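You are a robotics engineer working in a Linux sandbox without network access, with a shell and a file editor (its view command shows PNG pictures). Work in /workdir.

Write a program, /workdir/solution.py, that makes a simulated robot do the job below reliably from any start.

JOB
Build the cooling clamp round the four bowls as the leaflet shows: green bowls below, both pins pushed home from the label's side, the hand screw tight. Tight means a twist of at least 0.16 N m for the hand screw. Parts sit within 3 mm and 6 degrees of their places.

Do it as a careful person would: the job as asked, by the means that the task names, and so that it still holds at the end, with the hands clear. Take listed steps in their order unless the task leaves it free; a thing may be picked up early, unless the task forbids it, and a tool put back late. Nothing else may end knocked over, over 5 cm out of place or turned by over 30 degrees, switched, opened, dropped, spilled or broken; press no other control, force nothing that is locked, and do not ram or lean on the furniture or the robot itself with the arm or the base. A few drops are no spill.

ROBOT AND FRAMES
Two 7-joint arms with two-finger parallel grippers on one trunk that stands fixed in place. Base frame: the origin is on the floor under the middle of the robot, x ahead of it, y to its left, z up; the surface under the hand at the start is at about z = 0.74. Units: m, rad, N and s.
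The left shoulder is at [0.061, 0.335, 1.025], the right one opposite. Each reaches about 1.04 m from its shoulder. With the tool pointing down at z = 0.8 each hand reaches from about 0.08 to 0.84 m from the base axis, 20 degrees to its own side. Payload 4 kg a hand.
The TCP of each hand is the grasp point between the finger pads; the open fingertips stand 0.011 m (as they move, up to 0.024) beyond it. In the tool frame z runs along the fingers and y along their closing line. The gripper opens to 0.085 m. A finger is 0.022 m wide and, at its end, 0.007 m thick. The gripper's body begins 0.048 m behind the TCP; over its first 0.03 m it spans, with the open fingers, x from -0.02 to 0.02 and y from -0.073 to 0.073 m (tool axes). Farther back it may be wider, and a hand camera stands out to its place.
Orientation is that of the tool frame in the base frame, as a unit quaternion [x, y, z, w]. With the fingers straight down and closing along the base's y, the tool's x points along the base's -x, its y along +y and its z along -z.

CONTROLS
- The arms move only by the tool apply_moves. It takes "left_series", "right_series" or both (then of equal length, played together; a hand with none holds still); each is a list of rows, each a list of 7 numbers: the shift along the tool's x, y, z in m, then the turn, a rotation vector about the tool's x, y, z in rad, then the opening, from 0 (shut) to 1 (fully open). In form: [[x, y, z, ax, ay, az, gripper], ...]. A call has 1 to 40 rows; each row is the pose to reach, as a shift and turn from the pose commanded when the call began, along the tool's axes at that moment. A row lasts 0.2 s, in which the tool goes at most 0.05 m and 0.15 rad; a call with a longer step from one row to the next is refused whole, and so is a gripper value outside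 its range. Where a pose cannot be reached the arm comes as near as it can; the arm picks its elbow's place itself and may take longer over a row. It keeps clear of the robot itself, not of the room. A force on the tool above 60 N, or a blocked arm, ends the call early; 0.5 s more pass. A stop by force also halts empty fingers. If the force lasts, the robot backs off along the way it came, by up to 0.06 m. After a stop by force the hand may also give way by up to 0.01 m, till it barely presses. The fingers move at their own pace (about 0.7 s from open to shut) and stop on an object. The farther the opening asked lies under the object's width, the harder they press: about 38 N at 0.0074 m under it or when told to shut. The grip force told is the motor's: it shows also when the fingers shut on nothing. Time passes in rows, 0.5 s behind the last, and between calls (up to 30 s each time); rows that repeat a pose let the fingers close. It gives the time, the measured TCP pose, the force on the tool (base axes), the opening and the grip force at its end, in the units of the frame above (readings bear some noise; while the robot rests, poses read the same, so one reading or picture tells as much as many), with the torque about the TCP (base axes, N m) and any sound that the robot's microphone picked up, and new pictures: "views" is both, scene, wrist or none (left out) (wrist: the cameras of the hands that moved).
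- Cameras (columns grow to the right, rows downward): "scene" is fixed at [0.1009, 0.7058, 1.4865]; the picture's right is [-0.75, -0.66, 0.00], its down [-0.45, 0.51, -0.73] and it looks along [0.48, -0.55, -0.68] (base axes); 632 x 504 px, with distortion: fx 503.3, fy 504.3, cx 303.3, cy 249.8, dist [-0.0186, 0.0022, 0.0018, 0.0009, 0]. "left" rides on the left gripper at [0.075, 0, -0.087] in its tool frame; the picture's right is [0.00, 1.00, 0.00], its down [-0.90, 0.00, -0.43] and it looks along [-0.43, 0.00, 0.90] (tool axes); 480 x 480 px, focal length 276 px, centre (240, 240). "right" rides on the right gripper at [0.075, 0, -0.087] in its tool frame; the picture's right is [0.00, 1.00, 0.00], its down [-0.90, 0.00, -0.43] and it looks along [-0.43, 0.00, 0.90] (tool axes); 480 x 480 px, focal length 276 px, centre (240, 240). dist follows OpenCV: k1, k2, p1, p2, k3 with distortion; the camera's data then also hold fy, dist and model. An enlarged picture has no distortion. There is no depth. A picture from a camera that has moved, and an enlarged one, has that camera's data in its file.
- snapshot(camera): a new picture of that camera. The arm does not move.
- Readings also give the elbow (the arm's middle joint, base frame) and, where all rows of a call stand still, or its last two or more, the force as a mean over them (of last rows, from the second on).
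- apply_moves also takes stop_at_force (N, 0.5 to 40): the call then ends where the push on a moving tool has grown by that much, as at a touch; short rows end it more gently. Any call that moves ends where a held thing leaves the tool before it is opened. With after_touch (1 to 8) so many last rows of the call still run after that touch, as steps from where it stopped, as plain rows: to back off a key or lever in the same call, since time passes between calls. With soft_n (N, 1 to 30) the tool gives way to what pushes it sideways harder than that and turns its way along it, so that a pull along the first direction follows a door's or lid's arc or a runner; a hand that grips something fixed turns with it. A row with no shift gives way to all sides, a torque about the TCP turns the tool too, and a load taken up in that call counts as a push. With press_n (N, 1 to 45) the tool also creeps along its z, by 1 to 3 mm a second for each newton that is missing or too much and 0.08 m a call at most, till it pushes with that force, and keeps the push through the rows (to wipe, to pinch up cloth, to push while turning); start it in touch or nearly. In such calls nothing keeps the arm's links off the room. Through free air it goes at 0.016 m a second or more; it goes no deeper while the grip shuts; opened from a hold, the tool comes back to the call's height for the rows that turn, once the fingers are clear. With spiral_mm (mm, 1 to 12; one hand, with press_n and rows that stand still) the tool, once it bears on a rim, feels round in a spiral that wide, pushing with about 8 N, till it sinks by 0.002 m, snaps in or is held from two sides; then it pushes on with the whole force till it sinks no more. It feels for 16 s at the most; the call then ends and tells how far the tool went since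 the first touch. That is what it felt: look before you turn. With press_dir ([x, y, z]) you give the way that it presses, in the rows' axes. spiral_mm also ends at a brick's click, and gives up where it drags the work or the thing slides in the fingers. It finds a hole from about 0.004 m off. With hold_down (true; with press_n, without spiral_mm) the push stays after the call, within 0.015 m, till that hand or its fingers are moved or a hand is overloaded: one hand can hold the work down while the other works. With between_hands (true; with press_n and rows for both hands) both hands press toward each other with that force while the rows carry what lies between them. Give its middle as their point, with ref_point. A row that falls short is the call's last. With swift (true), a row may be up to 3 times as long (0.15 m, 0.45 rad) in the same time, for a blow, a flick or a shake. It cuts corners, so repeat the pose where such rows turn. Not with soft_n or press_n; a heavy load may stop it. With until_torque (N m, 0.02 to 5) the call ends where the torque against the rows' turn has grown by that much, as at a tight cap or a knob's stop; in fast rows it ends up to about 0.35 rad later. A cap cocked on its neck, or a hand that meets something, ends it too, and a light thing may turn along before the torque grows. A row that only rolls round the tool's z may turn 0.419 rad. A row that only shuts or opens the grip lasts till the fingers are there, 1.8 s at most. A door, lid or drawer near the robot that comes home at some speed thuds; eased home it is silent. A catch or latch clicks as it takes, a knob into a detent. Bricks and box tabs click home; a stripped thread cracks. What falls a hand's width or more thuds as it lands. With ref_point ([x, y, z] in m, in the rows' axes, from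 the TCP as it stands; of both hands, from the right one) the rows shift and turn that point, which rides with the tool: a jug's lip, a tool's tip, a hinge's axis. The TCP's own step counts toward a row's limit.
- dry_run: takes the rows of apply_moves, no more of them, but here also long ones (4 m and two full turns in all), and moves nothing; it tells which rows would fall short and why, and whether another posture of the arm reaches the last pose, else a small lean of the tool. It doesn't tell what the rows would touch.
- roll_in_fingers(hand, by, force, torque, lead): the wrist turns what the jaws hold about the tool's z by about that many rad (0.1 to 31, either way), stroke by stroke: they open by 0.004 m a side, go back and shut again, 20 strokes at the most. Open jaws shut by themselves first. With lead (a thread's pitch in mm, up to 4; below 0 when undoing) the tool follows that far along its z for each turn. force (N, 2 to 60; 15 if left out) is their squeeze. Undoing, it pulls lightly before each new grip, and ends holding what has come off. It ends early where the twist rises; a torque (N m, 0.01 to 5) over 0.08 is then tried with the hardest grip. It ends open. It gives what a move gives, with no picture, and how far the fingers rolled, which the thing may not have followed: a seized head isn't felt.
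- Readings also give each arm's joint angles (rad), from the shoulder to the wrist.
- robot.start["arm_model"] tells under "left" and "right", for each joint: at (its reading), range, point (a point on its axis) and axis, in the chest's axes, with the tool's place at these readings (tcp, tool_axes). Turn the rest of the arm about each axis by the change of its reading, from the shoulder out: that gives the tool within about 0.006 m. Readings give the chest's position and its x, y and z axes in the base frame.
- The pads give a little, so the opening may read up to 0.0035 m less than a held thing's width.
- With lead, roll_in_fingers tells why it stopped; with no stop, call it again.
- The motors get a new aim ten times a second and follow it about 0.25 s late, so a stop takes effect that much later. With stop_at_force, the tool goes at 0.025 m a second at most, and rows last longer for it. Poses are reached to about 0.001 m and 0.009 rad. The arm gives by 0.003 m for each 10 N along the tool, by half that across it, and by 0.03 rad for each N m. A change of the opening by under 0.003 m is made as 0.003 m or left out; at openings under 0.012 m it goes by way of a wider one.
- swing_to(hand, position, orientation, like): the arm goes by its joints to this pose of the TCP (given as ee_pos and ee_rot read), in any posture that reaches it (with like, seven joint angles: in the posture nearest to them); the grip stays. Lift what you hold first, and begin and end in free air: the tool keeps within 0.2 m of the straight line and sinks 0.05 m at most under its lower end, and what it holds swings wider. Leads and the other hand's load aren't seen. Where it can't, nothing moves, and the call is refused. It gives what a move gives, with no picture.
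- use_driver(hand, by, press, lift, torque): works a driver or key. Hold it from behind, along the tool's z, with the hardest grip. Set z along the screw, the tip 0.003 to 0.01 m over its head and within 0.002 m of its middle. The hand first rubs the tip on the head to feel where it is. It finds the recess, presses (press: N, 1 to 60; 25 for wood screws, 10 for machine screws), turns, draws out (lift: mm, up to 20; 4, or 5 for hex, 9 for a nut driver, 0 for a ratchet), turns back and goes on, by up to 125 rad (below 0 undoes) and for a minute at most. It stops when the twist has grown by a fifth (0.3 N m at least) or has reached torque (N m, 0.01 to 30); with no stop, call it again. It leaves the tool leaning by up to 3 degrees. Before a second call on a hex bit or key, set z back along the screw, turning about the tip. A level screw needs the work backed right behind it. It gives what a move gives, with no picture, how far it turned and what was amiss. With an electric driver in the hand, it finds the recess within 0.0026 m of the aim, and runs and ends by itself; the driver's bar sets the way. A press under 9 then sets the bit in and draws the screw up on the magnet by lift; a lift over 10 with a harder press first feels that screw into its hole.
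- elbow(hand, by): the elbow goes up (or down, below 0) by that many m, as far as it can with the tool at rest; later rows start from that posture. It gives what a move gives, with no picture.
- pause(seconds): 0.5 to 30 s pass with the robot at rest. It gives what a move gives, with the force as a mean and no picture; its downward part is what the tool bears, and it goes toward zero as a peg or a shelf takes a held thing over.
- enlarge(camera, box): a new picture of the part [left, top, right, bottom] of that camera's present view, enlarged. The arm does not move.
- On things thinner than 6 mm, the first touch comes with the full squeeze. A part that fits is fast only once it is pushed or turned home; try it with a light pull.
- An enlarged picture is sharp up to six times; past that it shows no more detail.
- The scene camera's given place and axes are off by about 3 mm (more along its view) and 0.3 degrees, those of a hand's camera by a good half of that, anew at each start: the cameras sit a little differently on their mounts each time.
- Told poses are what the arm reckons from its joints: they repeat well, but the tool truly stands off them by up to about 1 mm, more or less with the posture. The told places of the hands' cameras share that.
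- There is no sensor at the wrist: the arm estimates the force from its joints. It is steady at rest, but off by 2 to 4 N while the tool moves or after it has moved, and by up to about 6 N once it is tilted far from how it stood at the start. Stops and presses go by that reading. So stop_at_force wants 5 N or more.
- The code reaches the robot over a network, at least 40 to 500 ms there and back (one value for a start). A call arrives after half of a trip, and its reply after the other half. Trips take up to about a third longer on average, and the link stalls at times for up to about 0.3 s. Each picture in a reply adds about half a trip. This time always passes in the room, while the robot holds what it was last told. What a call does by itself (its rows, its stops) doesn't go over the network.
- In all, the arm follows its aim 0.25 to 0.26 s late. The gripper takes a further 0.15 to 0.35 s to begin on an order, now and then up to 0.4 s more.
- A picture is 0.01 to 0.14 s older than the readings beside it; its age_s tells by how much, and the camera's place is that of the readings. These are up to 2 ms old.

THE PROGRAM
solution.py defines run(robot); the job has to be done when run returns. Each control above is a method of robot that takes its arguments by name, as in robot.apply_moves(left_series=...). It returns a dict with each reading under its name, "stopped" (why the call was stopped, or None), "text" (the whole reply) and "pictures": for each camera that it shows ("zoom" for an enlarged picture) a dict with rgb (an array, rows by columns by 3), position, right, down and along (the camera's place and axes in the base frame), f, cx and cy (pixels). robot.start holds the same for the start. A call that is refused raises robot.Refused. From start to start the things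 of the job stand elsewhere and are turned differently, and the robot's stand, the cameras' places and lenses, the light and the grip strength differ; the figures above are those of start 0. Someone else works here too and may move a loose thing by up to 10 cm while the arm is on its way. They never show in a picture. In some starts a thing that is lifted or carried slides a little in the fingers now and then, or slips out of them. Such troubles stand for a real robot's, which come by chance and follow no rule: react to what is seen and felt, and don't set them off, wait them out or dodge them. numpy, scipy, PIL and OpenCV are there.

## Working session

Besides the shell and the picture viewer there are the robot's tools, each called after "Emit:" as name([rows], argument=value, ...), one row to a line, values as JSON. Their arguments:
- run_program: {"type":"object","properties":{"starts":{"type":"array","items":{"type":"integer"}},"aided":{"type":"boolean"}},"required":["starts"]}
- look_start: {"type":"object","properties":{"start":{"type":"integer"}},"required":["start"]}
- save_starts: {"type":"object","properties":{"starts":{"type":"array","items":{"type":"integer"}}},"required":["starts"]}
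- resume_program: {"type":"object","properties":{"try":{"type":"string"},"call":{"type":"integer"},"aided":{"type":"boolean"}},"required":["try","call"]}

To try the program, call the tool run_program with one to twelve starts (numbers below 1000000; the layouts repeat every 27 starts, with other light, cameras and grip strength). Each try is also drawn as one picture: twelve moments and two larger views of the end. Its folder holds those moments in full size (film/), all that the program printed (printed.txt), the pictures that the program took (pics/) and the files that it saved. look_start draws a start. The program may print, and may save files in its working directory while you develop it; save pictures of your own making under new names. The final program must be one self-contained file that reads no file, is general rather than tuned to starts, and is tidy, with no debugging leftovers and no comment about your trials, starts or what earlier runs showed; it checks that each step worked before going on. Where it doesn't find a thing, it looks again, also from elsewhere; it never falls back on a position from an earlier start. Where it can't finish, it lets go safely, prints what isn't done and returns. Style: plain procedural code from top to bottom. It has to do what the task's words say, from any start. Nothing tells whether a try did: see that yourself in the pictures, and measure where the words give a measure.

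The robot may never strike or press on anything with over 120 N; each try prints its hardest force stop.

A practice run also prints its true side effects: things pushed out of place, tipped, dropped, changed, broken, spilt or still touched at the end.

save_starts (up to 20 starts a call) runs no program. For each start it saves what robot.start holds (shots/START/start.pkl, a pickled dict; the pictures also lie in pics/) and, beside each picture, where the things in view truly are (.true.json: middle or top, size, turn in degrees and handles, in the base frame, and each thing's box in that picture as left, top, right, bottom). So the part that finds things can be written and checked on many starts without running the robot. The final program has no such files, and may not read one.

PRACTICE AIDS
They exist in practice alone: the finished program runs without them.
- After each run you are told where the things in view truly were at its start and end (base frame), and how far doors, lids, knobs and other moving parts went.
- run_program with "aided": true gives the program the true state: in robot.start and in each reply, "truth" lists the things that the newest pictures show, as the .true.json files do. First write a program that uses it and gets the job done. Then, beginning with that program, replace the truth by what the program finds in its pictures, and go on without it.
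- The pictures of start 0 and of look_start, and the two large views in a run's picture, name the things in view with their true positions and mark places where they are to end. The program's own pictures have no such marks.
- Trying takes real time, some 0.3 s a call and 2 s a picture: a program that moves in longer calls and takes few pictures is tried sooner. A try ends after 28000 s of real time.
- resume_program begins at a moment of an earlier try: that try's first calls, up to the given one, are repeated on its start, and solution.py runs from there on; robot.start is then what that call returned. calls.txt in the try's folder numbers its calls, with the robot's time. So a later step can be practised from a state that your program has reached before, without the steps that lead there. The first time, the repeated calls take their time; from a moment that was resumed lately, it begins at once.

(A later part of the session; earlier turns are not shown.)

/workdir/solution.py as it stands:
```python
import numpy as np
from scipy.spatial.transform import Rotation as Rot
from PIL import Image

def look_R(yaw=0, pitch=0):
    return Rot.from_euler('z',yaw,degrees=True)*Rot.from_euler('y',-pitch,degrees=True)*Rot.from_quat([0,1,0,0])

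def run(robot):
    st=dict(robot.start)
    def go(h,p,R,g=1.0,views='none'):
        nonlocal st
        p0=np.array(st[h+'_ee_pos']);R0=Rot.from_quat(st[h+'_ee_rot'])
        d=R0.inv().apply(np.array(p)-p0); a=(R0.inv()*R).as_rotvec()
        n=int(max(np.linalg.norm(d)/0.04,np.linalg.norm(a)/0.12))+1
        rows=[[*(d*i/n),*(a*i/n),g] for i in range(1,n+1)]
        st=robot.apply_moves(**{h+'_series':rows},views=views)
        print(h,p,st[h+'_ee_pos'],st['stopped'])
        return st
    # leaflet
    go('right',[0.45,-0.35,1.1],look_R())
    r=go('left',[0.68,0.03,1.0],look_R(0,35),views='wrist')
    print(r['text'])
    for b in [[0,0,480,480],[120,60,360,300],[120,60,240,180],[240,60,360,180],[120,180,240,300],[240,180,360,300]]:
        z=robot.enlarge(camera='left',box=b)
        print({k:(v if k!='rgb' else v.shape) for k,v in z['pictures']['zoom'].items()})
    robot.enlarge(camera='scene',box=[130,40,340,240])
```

View /tmp/a.png

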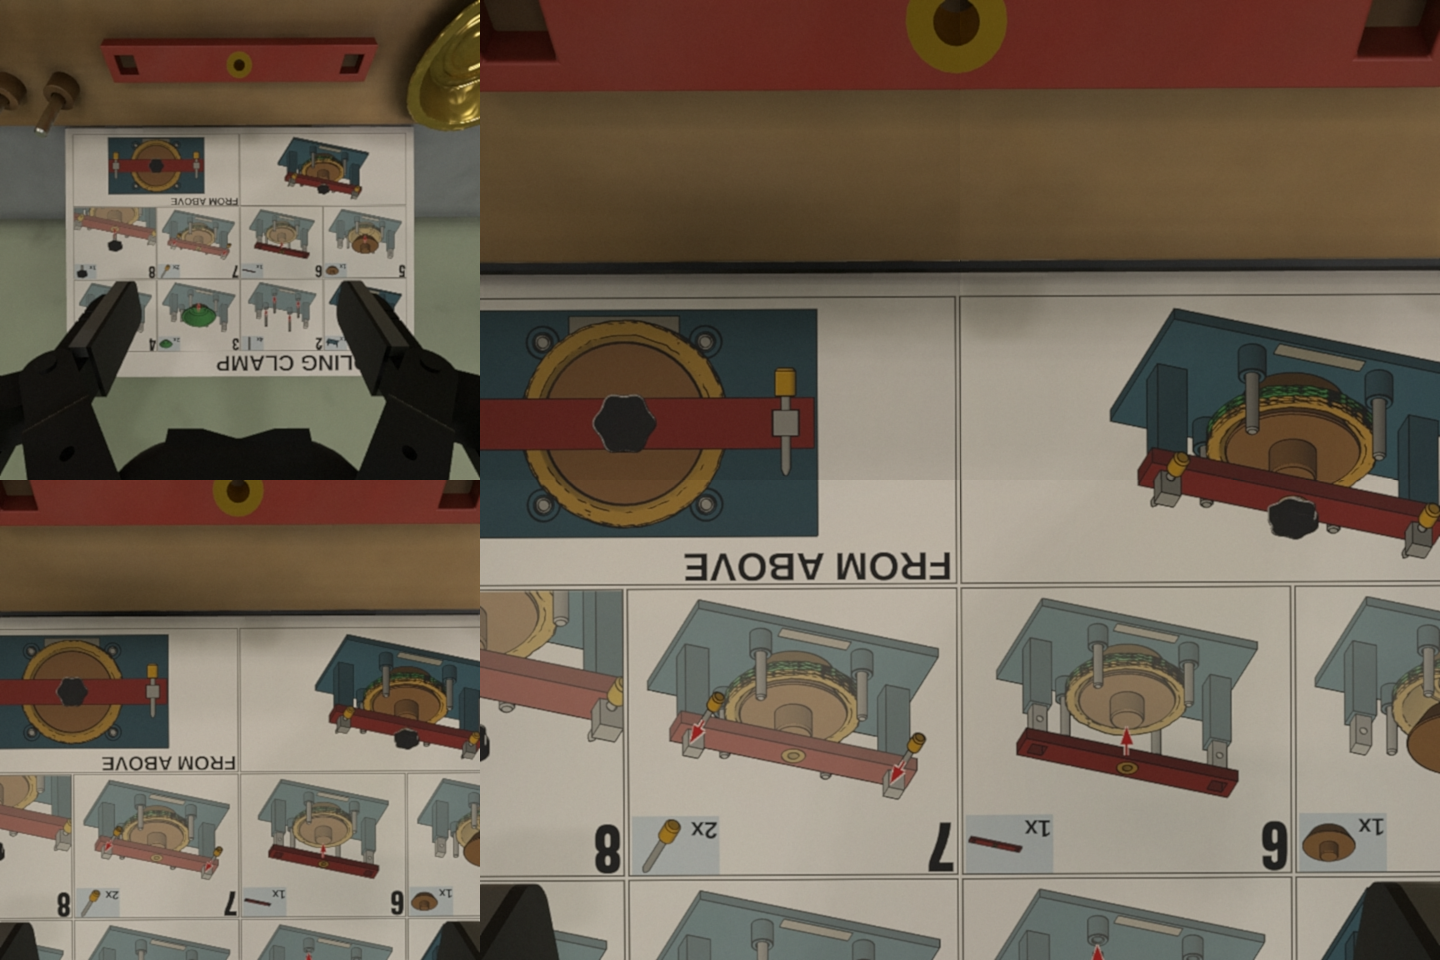

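```bash
mkdir -p /workdir/dev; cd /workdir; cat > dev/ex_head.py <<'E'
import numpy as np, pickle
from scipy.spatial.transform import Rotation as Rot
from PIL import Image

def look_R(yaw=0, pitch=0):
    return Rot.from_euler('z',yaw,degrees=True)*Rot.from_euler('y',-pitch,degrees=True)*Rot.from_quat([0,1,0,0])
CAM=np.array([0.075,0,-0.087]); CAMDIR=np.array([-0.431,0,0.902])
class X:
    def __init__(s,robot):
        s.r=robot; s.st=dict(robot.start); s.n=0; s.g={'left':1.0,'right':1.0}
    def pose(s,h): return np.array(s.st[h+'_ee_pos']),Rot.from_quat(s.st[h+'_ee_rot'])
    def go(s,h,p,R=None,g=None,step=0.04,**kw):
        p0,R0=s.pose(h)
        if R is None: R=R0
        if g is None: g=s.g[h]
        s.g[h]=g
        d=R0.inv().apply(np.array(p)-p0); a=(R0.inv()*R).as_rotvec()
        n=int(max(np.linalg.norm(d)/step,np.linalg.norm(a)/0.12))+1
        rows=[[*(d*i/n),*(a*i/n),g] for i in range(1,n+1)]
        s.st=s.r.apply_moves(**{h+'_series':rows},**kw)
        print(h,np.round(p,4),s.st[h+'_ee_pos'],s.st[h+'_ft_force'],s.st[h+'_finger_gap'],s.st['stopped'])
        return s.st
    def aim(s,h,P,yaw,pitch,dist,off=0):
        R=look_R(yaw,pitch)
        v=Rot.from_euler('y',off,degrees=True).apply(CAMDIR)
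        p=np.array(P)-R.apply(v)*dist-R.apply(CAM)
        return s.go(h,p,R)
    def zoom(s,h,P,half,name):
        p,R=s.pose(h)
        q=R.inv().apply(np.array(P)-p)-CAM
        z=q@CAMDIR; u=240+276*q[1]/z; v=240+276*(q@np.array([-0.902,0,-0.431]))/z
        hp=max(40,276*half/z); hp=min(hp,240)
        u=np.clip(u,hp,480-hp);v=np.clip(v,hp,480-hp)
        r=s.r.enlarge(camera=h,box=[int(u-hp),int(v-hp),int(u-hp)+int(2*hp),int(v-hp)+int(2*hp)])
        pic=r['pictures']['zoom']
        pickle.dump(dict(pic),open(f'{name}.pkl','wb'))
        return pic
E
cat dev/ex_head.py - > solution.py <<'E'
def run(robot):
    x=X(robot)
    x.go('right',[0.45,-0.35,1.1],look_R())
    x.go('left',[0.68,0.03,1.08],look_R(0,50))
    for i,y in enumerate([0.13,0.065,-0.005,-0.07]):
        x.zoom('left',[0.905,y,0.915],0.045,f'leaf{i}')
    x.zoom('left',[0.89,0.13,0.86],0.045,'leaf4')
    x.zoom('left',[0.89,-0.07,0.86],0.045,'leaf7')
    # base from above, front
    x.go('left',[0.5,0.03,1.08],look_R(0,0))
    x.aim('left',[0.545,0.03,0.76],0,-15,0.36,10)
    x.zoom('left',[0.545,0.03,0.76],0.17,'base_top')
    x.zoom('left',[0.545,0.13,0.85],0.03,'base_topL')
    x.zoom('left',[0.545,-0.07,0.85],0.03,'base_topR')
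    x.aim('left',[0.545,0.13,0.84],0,45,0.25,10)
    x.zoom('left',[0.545,0.08,0.81],0.12,'base_front')
    x.zoom('left',[0.545,0.13,0.855],0.035,'postL_front')
    x.zoom('left',[0.5,0.08,0.775],0.035,'sock_front')
    x.go('left',[0.45,0.25,1.0],look_R(0,0))
    x.aim('left',[0.486,0.25,0.77],0,-15,0.25,10)
    x.zoom('left',[0.486,0.25,0.77],0.08,'bowl_top')
    x.aim('left',[0.486,0.25,0.77],0,35,0.25,10)
    x.zoom('left',[0.486,0.25,0.77],0.08,'bowl_side')
    x.go('left',[0.45,0.3,1.05],look_R(0,0))
    x.aim('right',[0.519,-0.19,0.767],0,-15,0.22,10)
    x.zoom('right',[0.519,-0.155,0.767],0.045,'pin_top')
    x.zoom('right',[0.505,-0.3,0.78],0.04,'screw_top')
    x.aim('right',[0.505,-0.3,0.78],0,45,0.22,10)
    x.zoom('right',[0.505,-0.3,0.775],0.04,'screw_side')
    x.zoom('right',[0.519,-0.22,0.767],0.04,'pin_front')
    x.zoom('right',[0.625,-0.22,0.78],0.06,'former_side')
    x.zoom('right',[0.735,-0.31,0.79],0.05,'rod_side')
    x.go('right',[0.5,-0.35,0.95],look_R(0,0))
    x.go('right',[0.5,-0.35,0.95],look_R(80,0))
    x.aim('right',[0.519,-0.22,0.767],80,35,0.25,10)
    x.zoom('right',[0.519,-0.22,0.767],0.045,'pin_side')
    x.zoom('right',[0.545,-0.07,0.84],0.05,'postR_side')
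    x.go('right',[0.5,-0.35,0.98],look_R(0,0))
    x.aim('right',[0.735,-0.2,0.8],0,-15,0.25,10)
    x.zoom('right',[0.735,-0.2,0.8],0.04,'rod_top')
    x.zoom('right',[0.625,-0.22,0.78],0.07,'former_top')
    x.aim('right',[0.71,0.03,0.766],0,-15,0.3,10)
    x.zoom('right',[0.71,0.03,0.766],0.13,'yoke_top')
    x.zoom('right',[0.71,0.03,0.766],0.03,'yoke_mid')
    x.zoom('right',[0.71,0.13,0.766],0.03,'yoke_end')
E
cat > dev/show.py <<'E'
import sys,pickle,glob,os,numpy as np
from PIL import Image,ImageDraw
def show(files,out='/tmp/a.png',cols=3,sz=480,gain=1.0):
    rows=(len(files)+cols-1)//cols
    im=Image.new('RGB',(cols*sz,rows*sz))
    for i,f in enumerate(files):
        a=pickle.load(open(f,'rb'))['rgb'] if f.endswith('pkl') else np.array(Image.open(f).convert('RGB'))
        a=np.clip(a*gain,0,255).astype(np.uint8)
        t=Image.fromarray(a); k=sz/max(t.size); t=t.resize((int(t.size[0]*k),int(t.size[1]*k)),Image.LANCZOS)
        ImageDraw.Draw(t).text((3,3),os.path.basename(f),fill=(255,255,0))
        im.paste(t,(sz*(i%cols),sz*(i//cols)))
    im.save(out)
if __name__=='__main__':
    show(sys.argv[5:],sys.argv[1],int(sys.argv[2]),int(sys.argv[3]),float(sys.argv[4]))
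E
```

```text
(no output)
```

Emit:
run_program(starts=[0])

```text
start 0: the program ran to its end; ended at 60 s after 44 calls; force stops 0; side effects: none; picture: runs/004_start0/film.png
truly, at the start (base frame, m): guide rod middle [0.735, -0.145, 0.789], turned -90.0 degrees; guide rod middle [0.735, -0.2, 0.789], turned -90.0 degrees; guide rod middle [0.735, -0.255, 0.789], turned -90.0 degrees; guide rod middle [0.735, -0.31, 0.789], turned -90.0 degrees; green foil bowl middle [0.733, 0.433, 0.769], turned -118.0 degrees; green foil bowl middle [0.486, 0.25, 0.769], turned 102.0 degrees; gold foil bowl middle [0.702, 0.247, 0.769], turned -90.0 degrees; gold foil bowl middle [0.504, 0.447, 0.769], turned 123.0 degrees; wooden former middle [0.625, -0.22, 0.78], turned -90.0 degrees; yoke bar middle [0.71, 0.03, 0.759], turned -90.0 degrees; locking pin middle [0.519, -0.155, 0.767], turned -90.0 degrees; locking pin middle [0.519, -0.22, 0.767], turned -90.0 degrees; hand screw middle [0.505, -0.3, 0.777], turned 90.0 degrees; clamp base middle [0.545, 0.03, 0.815], turned -90.0 degrees; clamp parts board middle [0.62, 0.03, 0.759], turned -90.0 degrees
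truly, at the end (base frame, m): guide rod middle [0.735, -0.145, 0.789], turned -90.0 degrees; guide rod middle [0.735, -0.2, 0.789], turned -90.0 degrees; guide rod middle [0.735, -0.255, 0.789], turned -90.0 degrees; guide rod middle [0.735, -0.31, 0.789], turned -90.0 degrees; green foil bowl middle [0.733, 0.433, 0.769], turned -118.0 degrees; green foil bowl middle [0.486, 0.25, 0.769], turned 102.0 degrees; gold foil bowl middle [0.702, 0.247, 0.769], turned -90.0 degrees; gold foil bowl middle [0.504, 0.447, 0.769], turned 123.0 degrees; wooden former middle [0.625, -0.22, 0.78], turned -90.0 degrees; yoke bar middle [0.71, 0.03, 0.759], turned -90.0 degrees; locking pin middle [0.519, -0.155, 0.767], turned -90.0 degrees; locking pin middle [0.519, -0.22, 0.767], turned -90.0 degrees; hand screw middle [0.505, -0.3, 0.777], turned 90.0 degrees; clamp parts board middle [0.62, 0.03, 0.759], turned -90.0 degrees; cooling clamp leaflet middle [0.89, 0.03, 0.873], turned -90.0 degrees; clamp base middle [0.545, 0.03, 0.815], turned -90.0 degrees
right [ 0.45 -0.35  1.1 ] [0.4498, -0.3507, 1.1] [0.3, 1.3, -1.7] 0.0851 None
left [0.68 0.03 1.08] [0.6804, 0.0294, 1.0797] [0.5, -0.7, 0.1] 0.0851 None
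left [0.5  0.03 1.08] [0.5, 0.0307, 1.0808] [2.0, -0.2, -1.3] 0.0851 None
left [0.5915 0.03   1.0164] [0.5808, 0.0311, 1.0232] [0.2, 2.4, -1.7] 0.0851 None
left [0.4419 0.13   0.9544] [0.4421, 0.1293, 0.9546] [1.8, -1.5, -0.9] 0.0851 None
left [0.45 0.25 1.  ] [0.4495, 0.2493, 1.0002] [0.3, -0.2, -0.9] 0.0851 None
left [0.5336 0.25   0.9165] [0.534, 0.2506, 0.916] [-0.3, 0.0, -1.0] 0.0851 None
left [0.4044 0.25   0.9006] [0.4177, 0.2512, 0.9024] [0.7, -0.3, -2.7] 0.0851 None
left [0.45 0.3  1.05] [0.4498, 0.2997, 1.0502] [1.5, -0.8, -0.8] 0.0851 None
right [ 0.5669 -0.19    0.8835] [0.5671, -0.1901, 0.8831] [-1.6, -1.6, -0.8] 0.0851 None
right [ 0.4281 -0.3     0.8797] [0.4478, -0.2837, 0.8803] [-0.6, 3.7, -0.3] 0.0851 None
right [ 0.5  -0.35  0.95] [0.5003, -0.3499, 0.9503] [-1.6, 1.9, -1.0] 0.0851 None
right [ 0.5  -0.35  0.95] [0.4993, -0.3497, 0.9501] [-0.6, 0.2, -2.9] 0.0851 None
right [ 0.5048 -0.3004  0.8976] [0.4978, -0.3435, 0.9453] [0.3, 0.9, 0.7] 0.0851 None
right [ 0.5  -0.35  0.98] [0.5003, -0.3502, 0.9806] [-1.2, -0.5, -0.8] 0.0851 None
right [ 0.7826 -0.2     0.9465] [0.695, -0.2465, 0.9556] [-1.8, -1.6, -1.7] 0.0851 None
right [0.7571 0.03   0.9624] [0.6954, -0.2422, 0.9561] [0.3, -0.1, -2.3] 0.0851 None
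```

```bash
cd /workdir/runs/004_start0; ls; python3 ../../dev/show.py /tmp/a.png 3 560 1.3 leaf*.pkl; python3 ../../dev/show.py /tmp/b.png 4 480 1.5 base_top.pkl base_topL.pkl base_topR.pkl base_front.pkl postL_front.pkl sock_front.pkl bowl*.pkl;  python3 ../../dev/show.py /tmp/c.png 4 480 1.5 pin_top.pkl screw_top.pkl screw_side.pkl pin_front.pkl former_side.pkl rod_side.pkl pin_side.pkl postR_side.pkl rod_top.pkl former_top.pkl yoke_top.pkl yoke_mid.pkl
```

```text
base_front.pkl
base_top.pkl
base_topL.pkl
base_topR.pkl
bowl_side.pkl
bowl_top.pkl
calls.txt
film
film.png
former_side.pkl
former_top.pkl
leaf0.pkl
leaf1.pkl
leaf2.pkl
leaf3.pkl
leaf4.pkl
leaf7.pkl
pics
pin_front.pkl
pin_side.pkl
pin_top.pkl
postL_front.pkl
postR_side.pkl
printed.txt
rod_side.pkl
rod_top.pkl
screw_side.pkl
screw_top.pkl
sock_front.pkl
solution.py
yoke_end.pkl
yoke_mid.pkl
yoke_top.pkl
```

View /tmp/a.png

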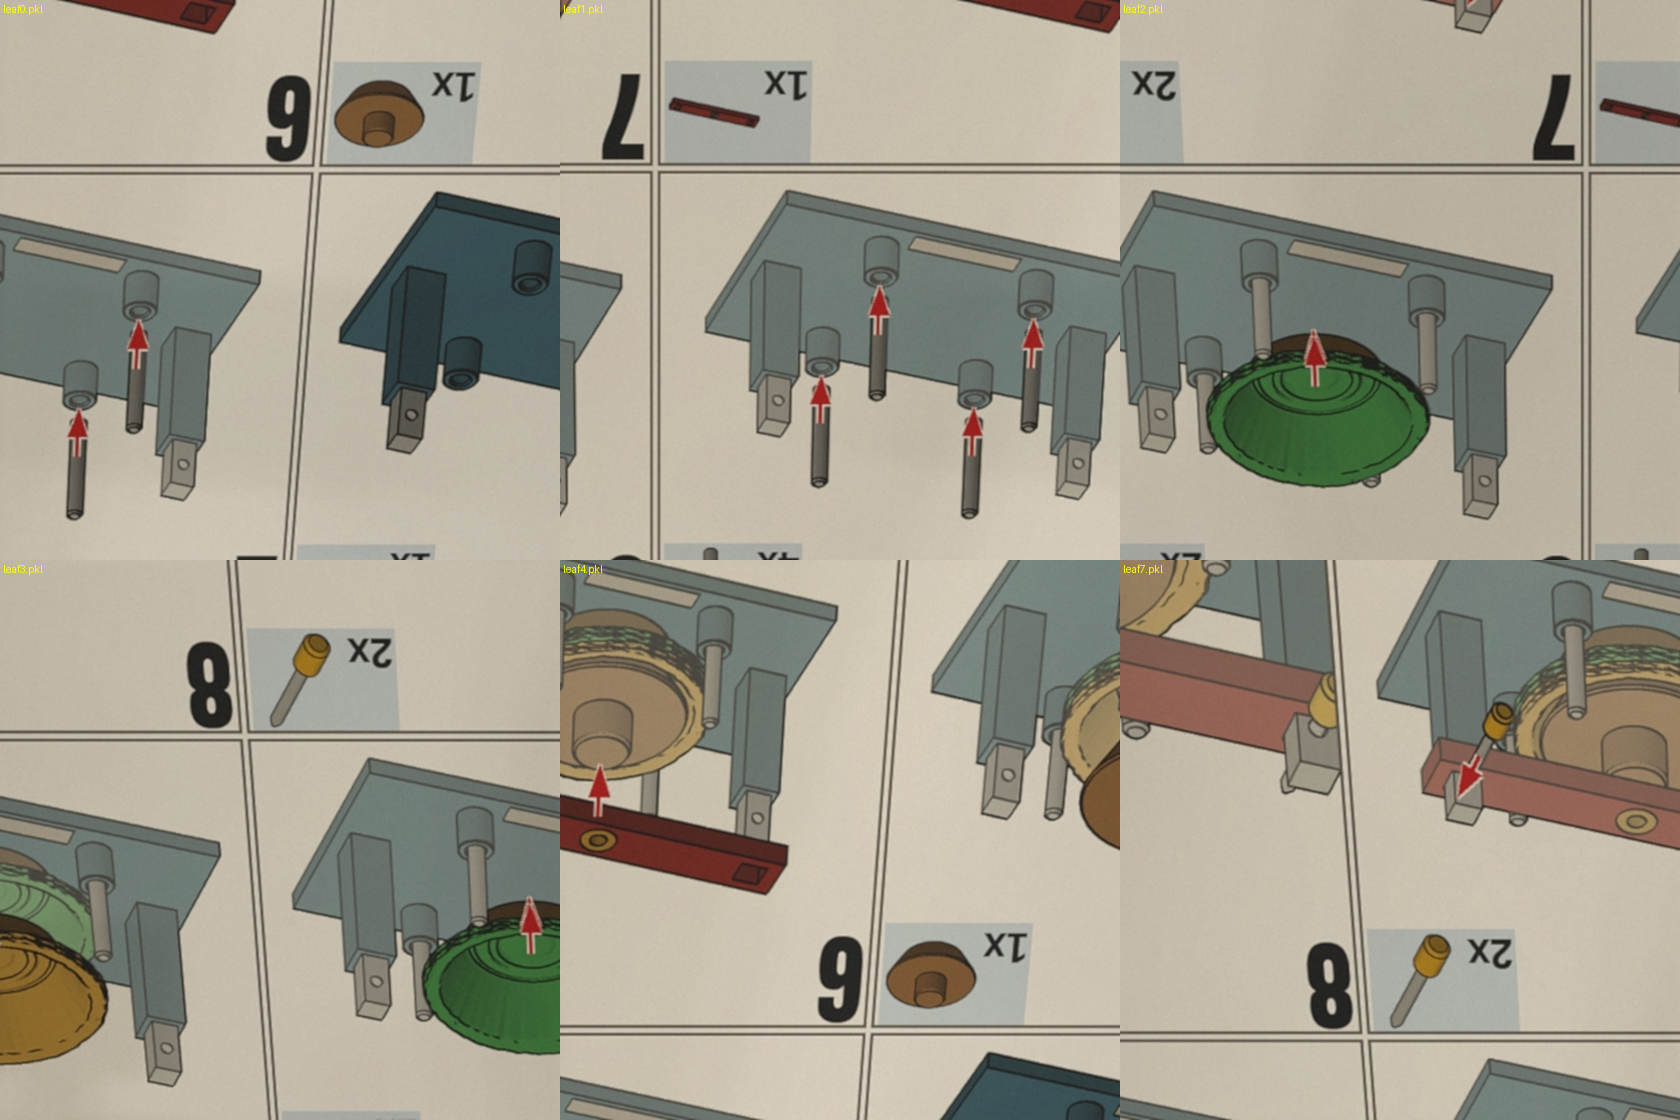

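View /tmp/b.png

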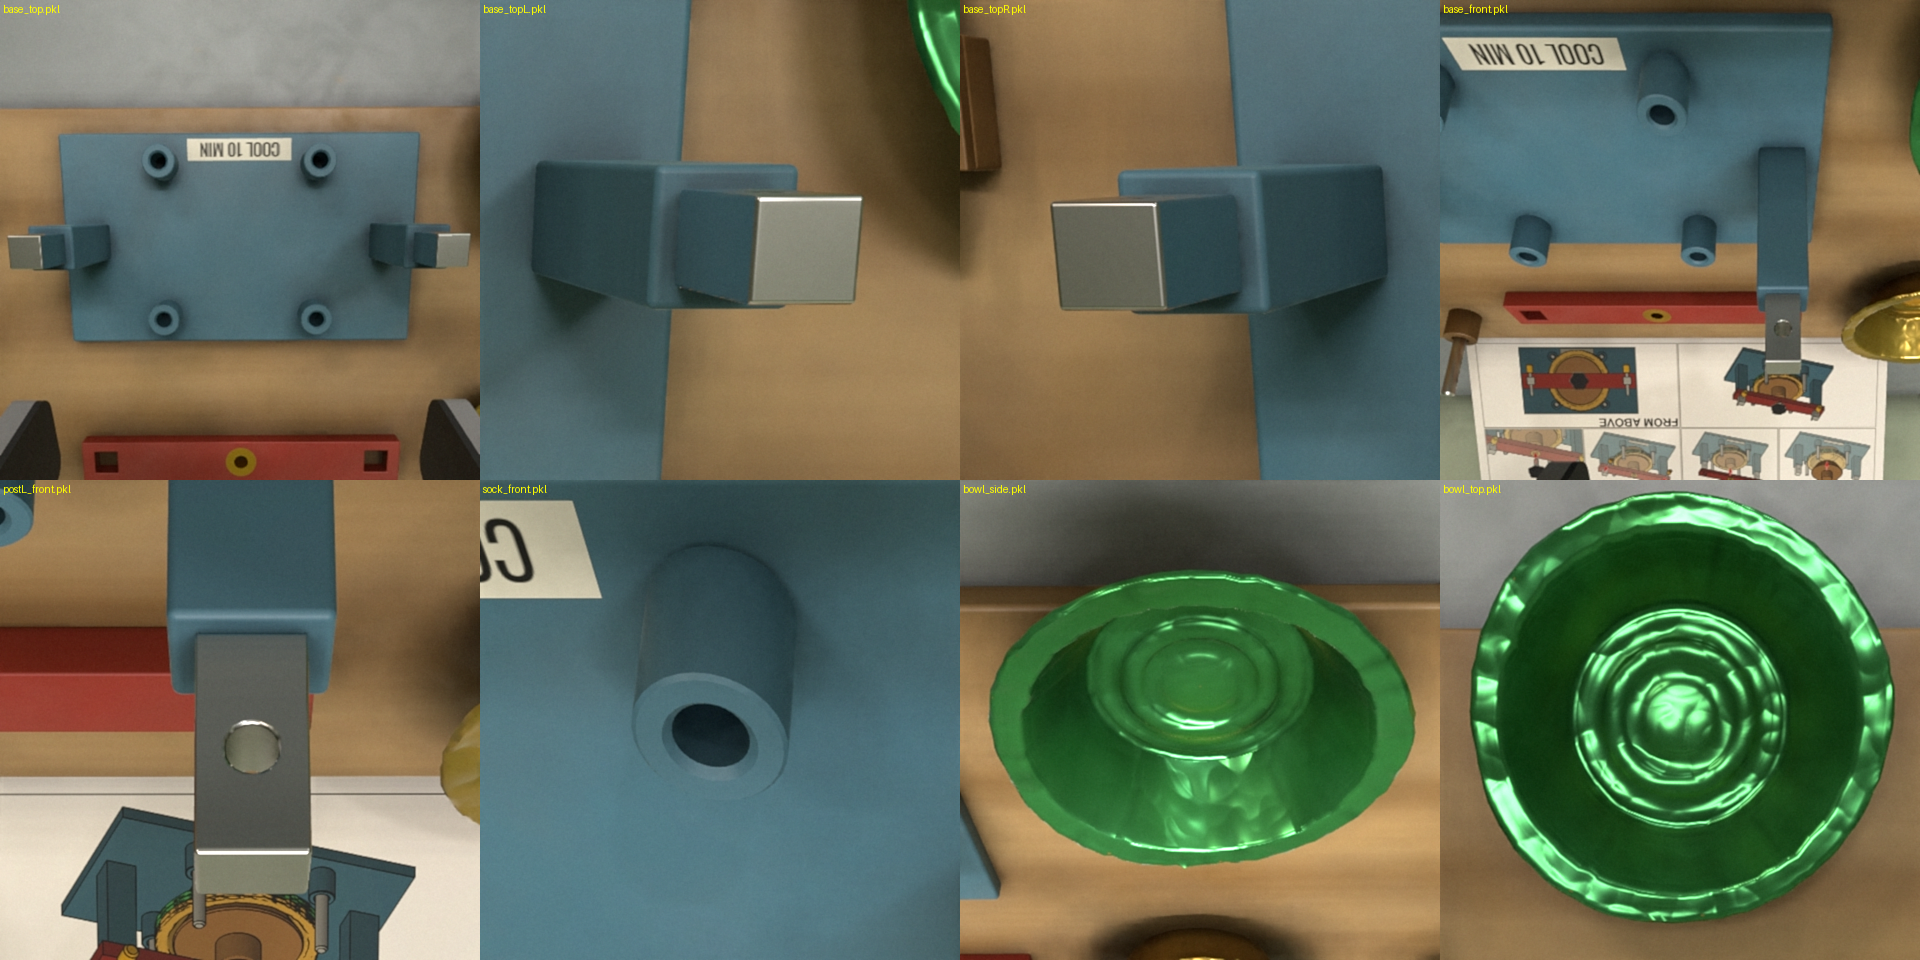

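View /tmp/c.png

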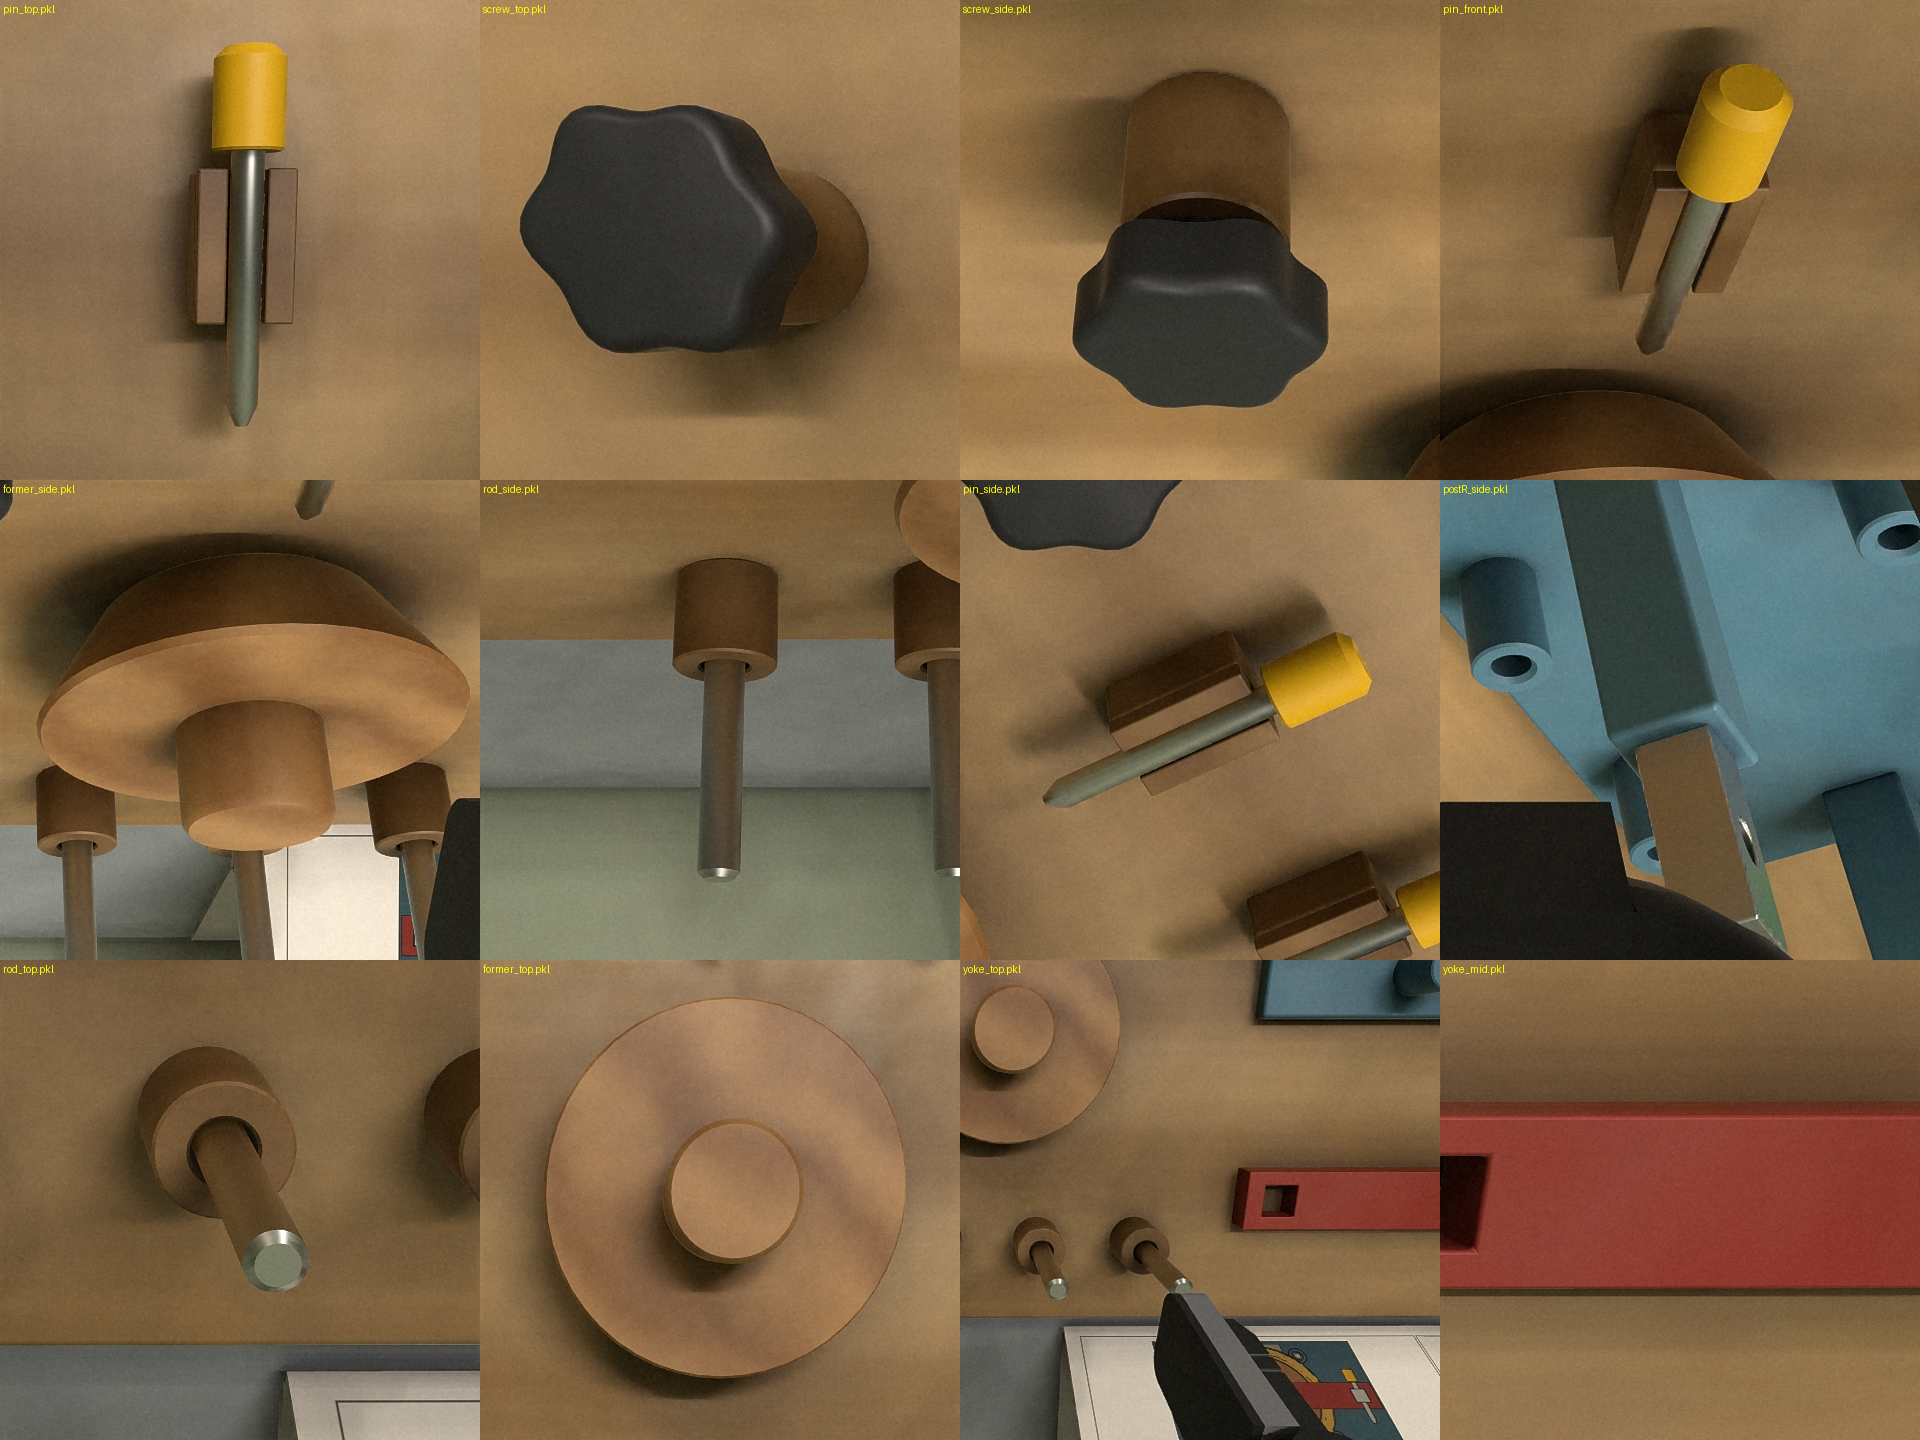

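```bash
cd /workdir; cat > dev/geo.py <<'E'
import pickle,numpy as np,json
from PIL import Image
def L(f):
    if f.endswith('.pkl'): return pickle.load(open(f,'rb'))
    d=json.load(open(f[:-4]+'.json')); d={k:np.array(v) if isinstance(v,list) else v for k,v in d.items()}
    d['rgb']=np.array(Image.open(f).convert('RGB')); return d
def ray(p,u,v):
    d=p['along']+p['right']*(u-p['cx'])/p['f']+p['down']*(v-p['cy'])/p.get('fy',p['f']); return d/np.linalg.norm(d)
def hit(p,u,v,val,ax=2):
    d=ray(p,u,v); return p['position']+d*(val-p['position'][ax])/d[ax]
def tri(*obs):
    A=np.zeros((3,3));b=np.zeros(3)
    for p,u,v in obs:
        d=ray(p,u,v);M=np.eye(3)-np.outer(d,d);A+=M;b+=M@p['position']
    return np.linalg.solve(A,b)
def proj(p,P):
    q=np.asarray(P)-p['position'];z=q@p['along']
    return np.stack([p['cx']+p['f']*(q@p['right'])/z,p['cy']+p.get('fy',p['f'])*(q@p['down'])/z],-1)
np.set_printoptions(precision=4,suppress=True,linewidth=160)
E
cd runs/004_start0; PYTHONPATH=../../dev python3 -c "
from geo import *
bt,bf,sf,tl,tr,pf=[L(n+'.pkl') for n in ['base_top','base_front','sock_front','base_topL','base_topR','postL_front']]
print('sock',tri((bt,320,160),(bf,222,114)), tri((bt,316,319),(bf,258,256)),tri((bt,163,320),(bf,89,256)))
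for uv in [(158,160),(320,160),(316,319),(163,320)]: print(hit(bt,*uv,0.782))
print('plate corner',tri((bt,420,133),(bf,391,30)))
for uv in [(59,135),(420,133),(407,338),(74,340)]: print(hit(bt,*uv,0.762))
print('sock outer',hit(sf,153,255,0.782),hit(sf,309,260,0.782),'cham',hit(sf,183,252,0.782),hit(sf,278,260,0.782),'hole',hit(sf,192,250,0.781),hit(sf,270,260,0.781))
print('tenon L top',[hit(tl,*uv,0.878) for uv in [(277,197),(383,197),(377,304),(270,304)]])
print('tenon R top',[hit(tr,*uv,0.878) for uv in [(90,202),(199,201),(208,309),(100,310)]])
print('front face', [hit(pf,*uv,0.537,0) for uv in [(194,372),(312,372),(196,154),(307,154),(224,267),(281,267),(252,240),(252,294)]])
print('shoulder',[hit(pf,*uv,0.533,0) for uv in [(167,133),(336,133)]])
print('yoke',[hit(bt,*uv,0.766) for uv in [(83,441),(399,440),(95,450),(118,450),(118,472),(364,450),(387,450),(387,471),(241,461)]])
pt,ps,pfr=[L(n+'.pkl') for n in ['pin_top','pin_side','pin_front']]
print('pin',[hit(pt,*uv,0.767) for uv in [(250,45),(213,100),(287,100),(249,150),(231,200),(263,200),(242,426),(242,403)]])
print('cradle',[hit(pt,*uv,0.767) for uv in [(198,169),(298,169),(196,323),(293,323),(228,169),(268,169)]])
ft,fs=[L(n+'.pkl') for n in ['former_top','former_side']]
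print('former',[hit(ft,*uv,0.808) for uv in [(185,230),(323,230)]],[hit(ft,*uv,0.782) for uv in [(67,230),(426,230)]])
print('former rim z',hit(fs,38,240,0.625,0),hit(fs,470,210,0.625,0))
b1,b2=[L(n+'.pkl') for n in ['bowl_top','bowl_side']]
print('bowl',[hit(b1,*uv,0.786) for uv in [(31,230),(454,230),(57,230),(424,230)]],[hit(b1,*uv,0.754) for uv in [(134,235),(346,235)]])
s1,s2=[L(n+'.pkl') for n in ['screw_top','screw_side']]
print('screw',[hit(s1,*uv,0.796) for uv in [(41,228),(293,228),(162,111),(170,345)]])
print('screw side',[hit(s2,*uv,0.505-0.0165,0) for uv in [(240,290),(240,220)]],[hit(s2,*uv,0.505-0.013,0) for uv in [(245,72),(245,195)]])
"

```

```text
sock [0.4911 0.0792 0.7832] [0.5949 0.0794 0.7838] [ 0.5956 -0.0247  0.7835]
[ 0.491  -0.0245  0.782 ]
[0.4911 0.0797 0.782 ]
[0.5954 0.0802 0.782 ]
[ 0.596  -0.0248  0.782 ]
plate corner [0.4714 0.1493 0.7605]
[ 0.4727 -0.0939  0.762 ]
[0.4717 0.1495 0.762 ]
[0.6137 0.1501 0.762 ]
[ 0.615  -0.0937  0.762 ]
sock outer [0.4928 0.0676 0.782 ] [0.4935 0.0892 0.782 ] cham [0.4922 0.0719 0.782 ] [0.4935 0.0849 0.782 ] hole [0.4928 0.0729 0.781 ] [0.4945 0.0835 0.781 ]
tenon L top [array([0.5349, 0.1229, 0.878 ]), array([0.5349, 0.1385, 0.878 ]), array([0.5506, 0.139 , 0.878 ]), array([0.5506, 0.1231, 0.878 ])]
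tenon R top [array([ 0.5355, -0.0827,  0.878 ]), array([ 0.5353, -0.0666,  0.878 ]), array([ 0.5512, -0.0666,  0.878 ]), array([ 0.5513, -0.0827,  0.878 ])]
front face [array([0.537 , 0.1221, 0.8766]), array([0.537 , 0.1384, 0.8765]), array([0.537 , 0.1221, 0.8426]), array([0.537 , 0.1381, 0.8426]), array([0.537 , 0.1262, 0.8606]), array([0.537 , 0.1342, 0.8606]), array([0.537 , 0.1301, 0.8564]), array([0.537 , 0.1301, 0.8648])]
shoulder [array([0.533 , 0.118 , 0.8415]), array([0.533 , 0.1421, 0.8414])]
yoke [array([ 0.6926, -0.091 ,  0.766 ]), array([0.6919, 0.148 , 0.766 ]), array([ 0.6999, -0.0823,  0.766 ]), array([ 0.7   , -0.0649,  0.766 ]), array([ 0.7181, -0.0658,  0.766 ]), array([0.7001, 0.1219, 0.766 ]), array([0.7001, 0.1394, 0.766 ]), array([0.7174, 0.1404, 0.766 ]), array([0.7091, 0.0286, 0.766 ])]
pin [array([ 0.482 , -0.1545,  0.767 ]), array([ 0.4916, -0.1609,  0.767 ]), array([ 0.4916, -0.1475,  0.767 ]), array([ 0.5004, -0.1541,  0.767 ]), array([ 0.5094, -0.1572,  0.767 ]), array([ 0.5094, -0.1513,  0.767 ]), array([ 0.5517, -0.1541,  0.767 ]), array([ 0.5472, -0.1542,  0.767 ])]
cradle [array([ 0.5038, -0.1634,  0.767 ]), array([ 0.5038, -0.145 ,  0.767 ]), array([ 0.532 , -0.1632,  0.767 ]), array([ 0.5321, -0.145 ,  0.767 ]), array([ 0.5038, -0.1579,  0.767 ]), array([ 0.5038, -0.1505,  0.767 ])]
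former [array([ 0.6218, -0.2376,  0.808 ]), array([ 0.6218, -0.2015,  0.808 ])] [array([ 0.6203, -0.2708,  0.782 ]), array([ 0.6204, -0.1671,  0.782 ])]
former rim z [ 0.625  -0.2709  0.78  ] [ 0.625  -0.1615  0.7718]
bowl [array([0.4817, 0.1836, 0.786 ]), array([0.4814, 0.3144, 0.786 ]), array([0.4817, 0.1916, 0.786 ]), array([0.4814, 0.3051, 0.786 ])] [array([0.4831, 0.2107, 0.754 ]), array([0.483 , 0.2853, 0.754 ])]
screw [array([ 0.502 , -0.3221,  0.796 ]), array([ 0.5021, -0.2836,  0.796 ]), array([ 0.485 , -0.3017,  0.796 ]), array([ 0.5196, -0.3044,  0.796 ])]
screw side [array([ 0.4885, -0.2987,  0.7966]), array([ 0.4885, -0.2992,  0.7835])] [array([ 0.492 , -0.2999,  0.7493]), array([ 0.492 , -0.2989,  0.7757])]
```

```bash
cd /workdir; PYTHONPATH=dev python3 -c "
from geo import *
from scipy.spatial.transform import Rotation as Rot
ims=[]
for s in range(12):
    d=pickle.load(open(f'shots/{s}/start.pkl','rb'))
    for h in ['left','right']:
        p=d['pictures'][h];R=Rot.from_quat(d[h+'_ee_rot'])
        print(s,h,R.inv().apply(p['position']-d[h+'_ee_pos']),R.inv().apply(p['along']),R.inv().apply(p['right']),p['f'],p['cx'],p['cy'])
    ims.append(d['pictures']['right']['rgb'][260:480,0:480])
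im=np.vstack([np.hstack(ims[i*3:i*3+3]) for i in range(4)])
Image.fromarray((255*(im/255.)**0.6).astype(np.uint8)).save('/tmp/a.png')
"
```

```text
0 left [ 0.0763 -0.0015 -0.0869] [-0.4308 -0.0002  0.9025] [0.0008 1.     0.0007] 276.2 240.0 240.0
0 right [ 0.0758  0.0005 -0.0877] [-0.4297 -0.0007  0.903 ] [-0.0004  1.      0.0004] 276.2 240.0 240.0
1 left [ 0.0747  0.0016 -0.087 ] [-0.4295 -0.0003  0.9032] [0.0002 1.     0.0003] 276.2 240.0 240.0
1 right [ 0.0741  0.0004 -0.0876] [-0.4306 -0.0007  0.9026] [-0.0002  1.      0.0007] 276.2 240.0 240.0
2 left [ 0.0756 -0.0011 -0.0871] [-0.4296  0.0018  0.9029] [ 0.0006  1.     -0.0017] 276.2 240.0 240.0
2 right [ 0.0756 -0.0001 -0.0877] [-0.4289  0.0026  0.9034] [ 0.0001  1.     -0.0028] 276.2 240.0 240.0
3 left [ 0.077 -0.    -0.087] [-0.43    0.0002  0.9029] [-0.0017  1.     -0.001 ] 276.2 240.0 240.0
3 right [ 0.0757  0.001  -0.0876] [-0.4292 -0.0005  0.9033] [-0.0008  1.      0.0002] 276.2 240.0 240.0
4 left [ 0.0763 -0.0015 -0.087 ] [-0.4307  0.0003  0.9024] [0.0006 1.     0.    ] 276.2 240.0 240.0
4 right [ 0.0759  0.0001 -0.0875] [-0.4307  0.0016  0.9025] [ 0.0007  1.     -0.0015] 276.2 240.0 240.0
5 left [ 0.0747 -0.0019 -0.0869] [-0.4298 -0.0003  0.9029] [-0.0011  1.     -0.0002] 276.2 240.0 240.0
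5 right [ 0.0758 -0.0008 -0.0877] [-0.4287 -0.0003  0.9035] [0.0002 1.     0.0004] 276.2 240.0 240.0
6 left [ 0.0731 -0.0001 -0.0871] [-0.4301  0.0011  0.9027] [ 0.001   1.     -0.0007] 276.2 240.0 240.0
6 right [ 0.0746 -0.0012 -0.0877] [-0.4307  0.0011  0.9024] [ 0.0009  1.     -0.0007] 276.2 240.0 240.0
7 left [ 0.0763  0.0015 -0.0871] [-0.4302 -0.0005  0.9027] [-0.0001  1.      0.0004] 276.2 240.0 240.0
7 right [ 0.0747  0.0007 -0.0873] [-0.43    0.0002  0.9028] [0.0009 1.     0.0002] 276.2 240.0 240.0
8 left [ 0.0762  0.0006 -0.0871] [-0.429   0.0014  0.9034] [ 0.0003  1.     -0.0015] 276.2 240.0 240.0
8 right [ 0.0752  0.0007 -0.0876] [-0.4294  0.0011  0.9031] [ 0.0001  1.     -0.0012] 276.2 240.0 240.0
9 left [ 0.0764  0.0012 -0.0871] [-0.4303 -0.0009  0.9027] [0.    1.    0.001] 276.2 240.0 240.0
9 right [ 0.0748  0.001  -0.0874] [-0.4315 -0.0006  0.902 ] [-0.0005  1.      0.0004] 276.2 240.0 240.0
10 left [ 0.0742  0.0007 -0.0869] [-0.4303  0.0001  0.9028] [0.001  1.     0.0004] 276.2 240.0 240.0
10 right [ 0.0744 -0.0005 -0.0875] [-0.4296 -0.0006  0.903 ] [-0.      1.      0.0007] 276.2 240.0 240.0
11 left [ 0.0753 -0.0016 -0.0872] [-0.4293 -0.002   0.9032] [0.0001 1.     0.0023] 276.2 240.0 240.0
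11 right [ 0.076  -0.     -0.0874] [-0.4298 -0.0018  0.9029] [-0.002   1.      0.0011] 276.2 240.0 240.0
```

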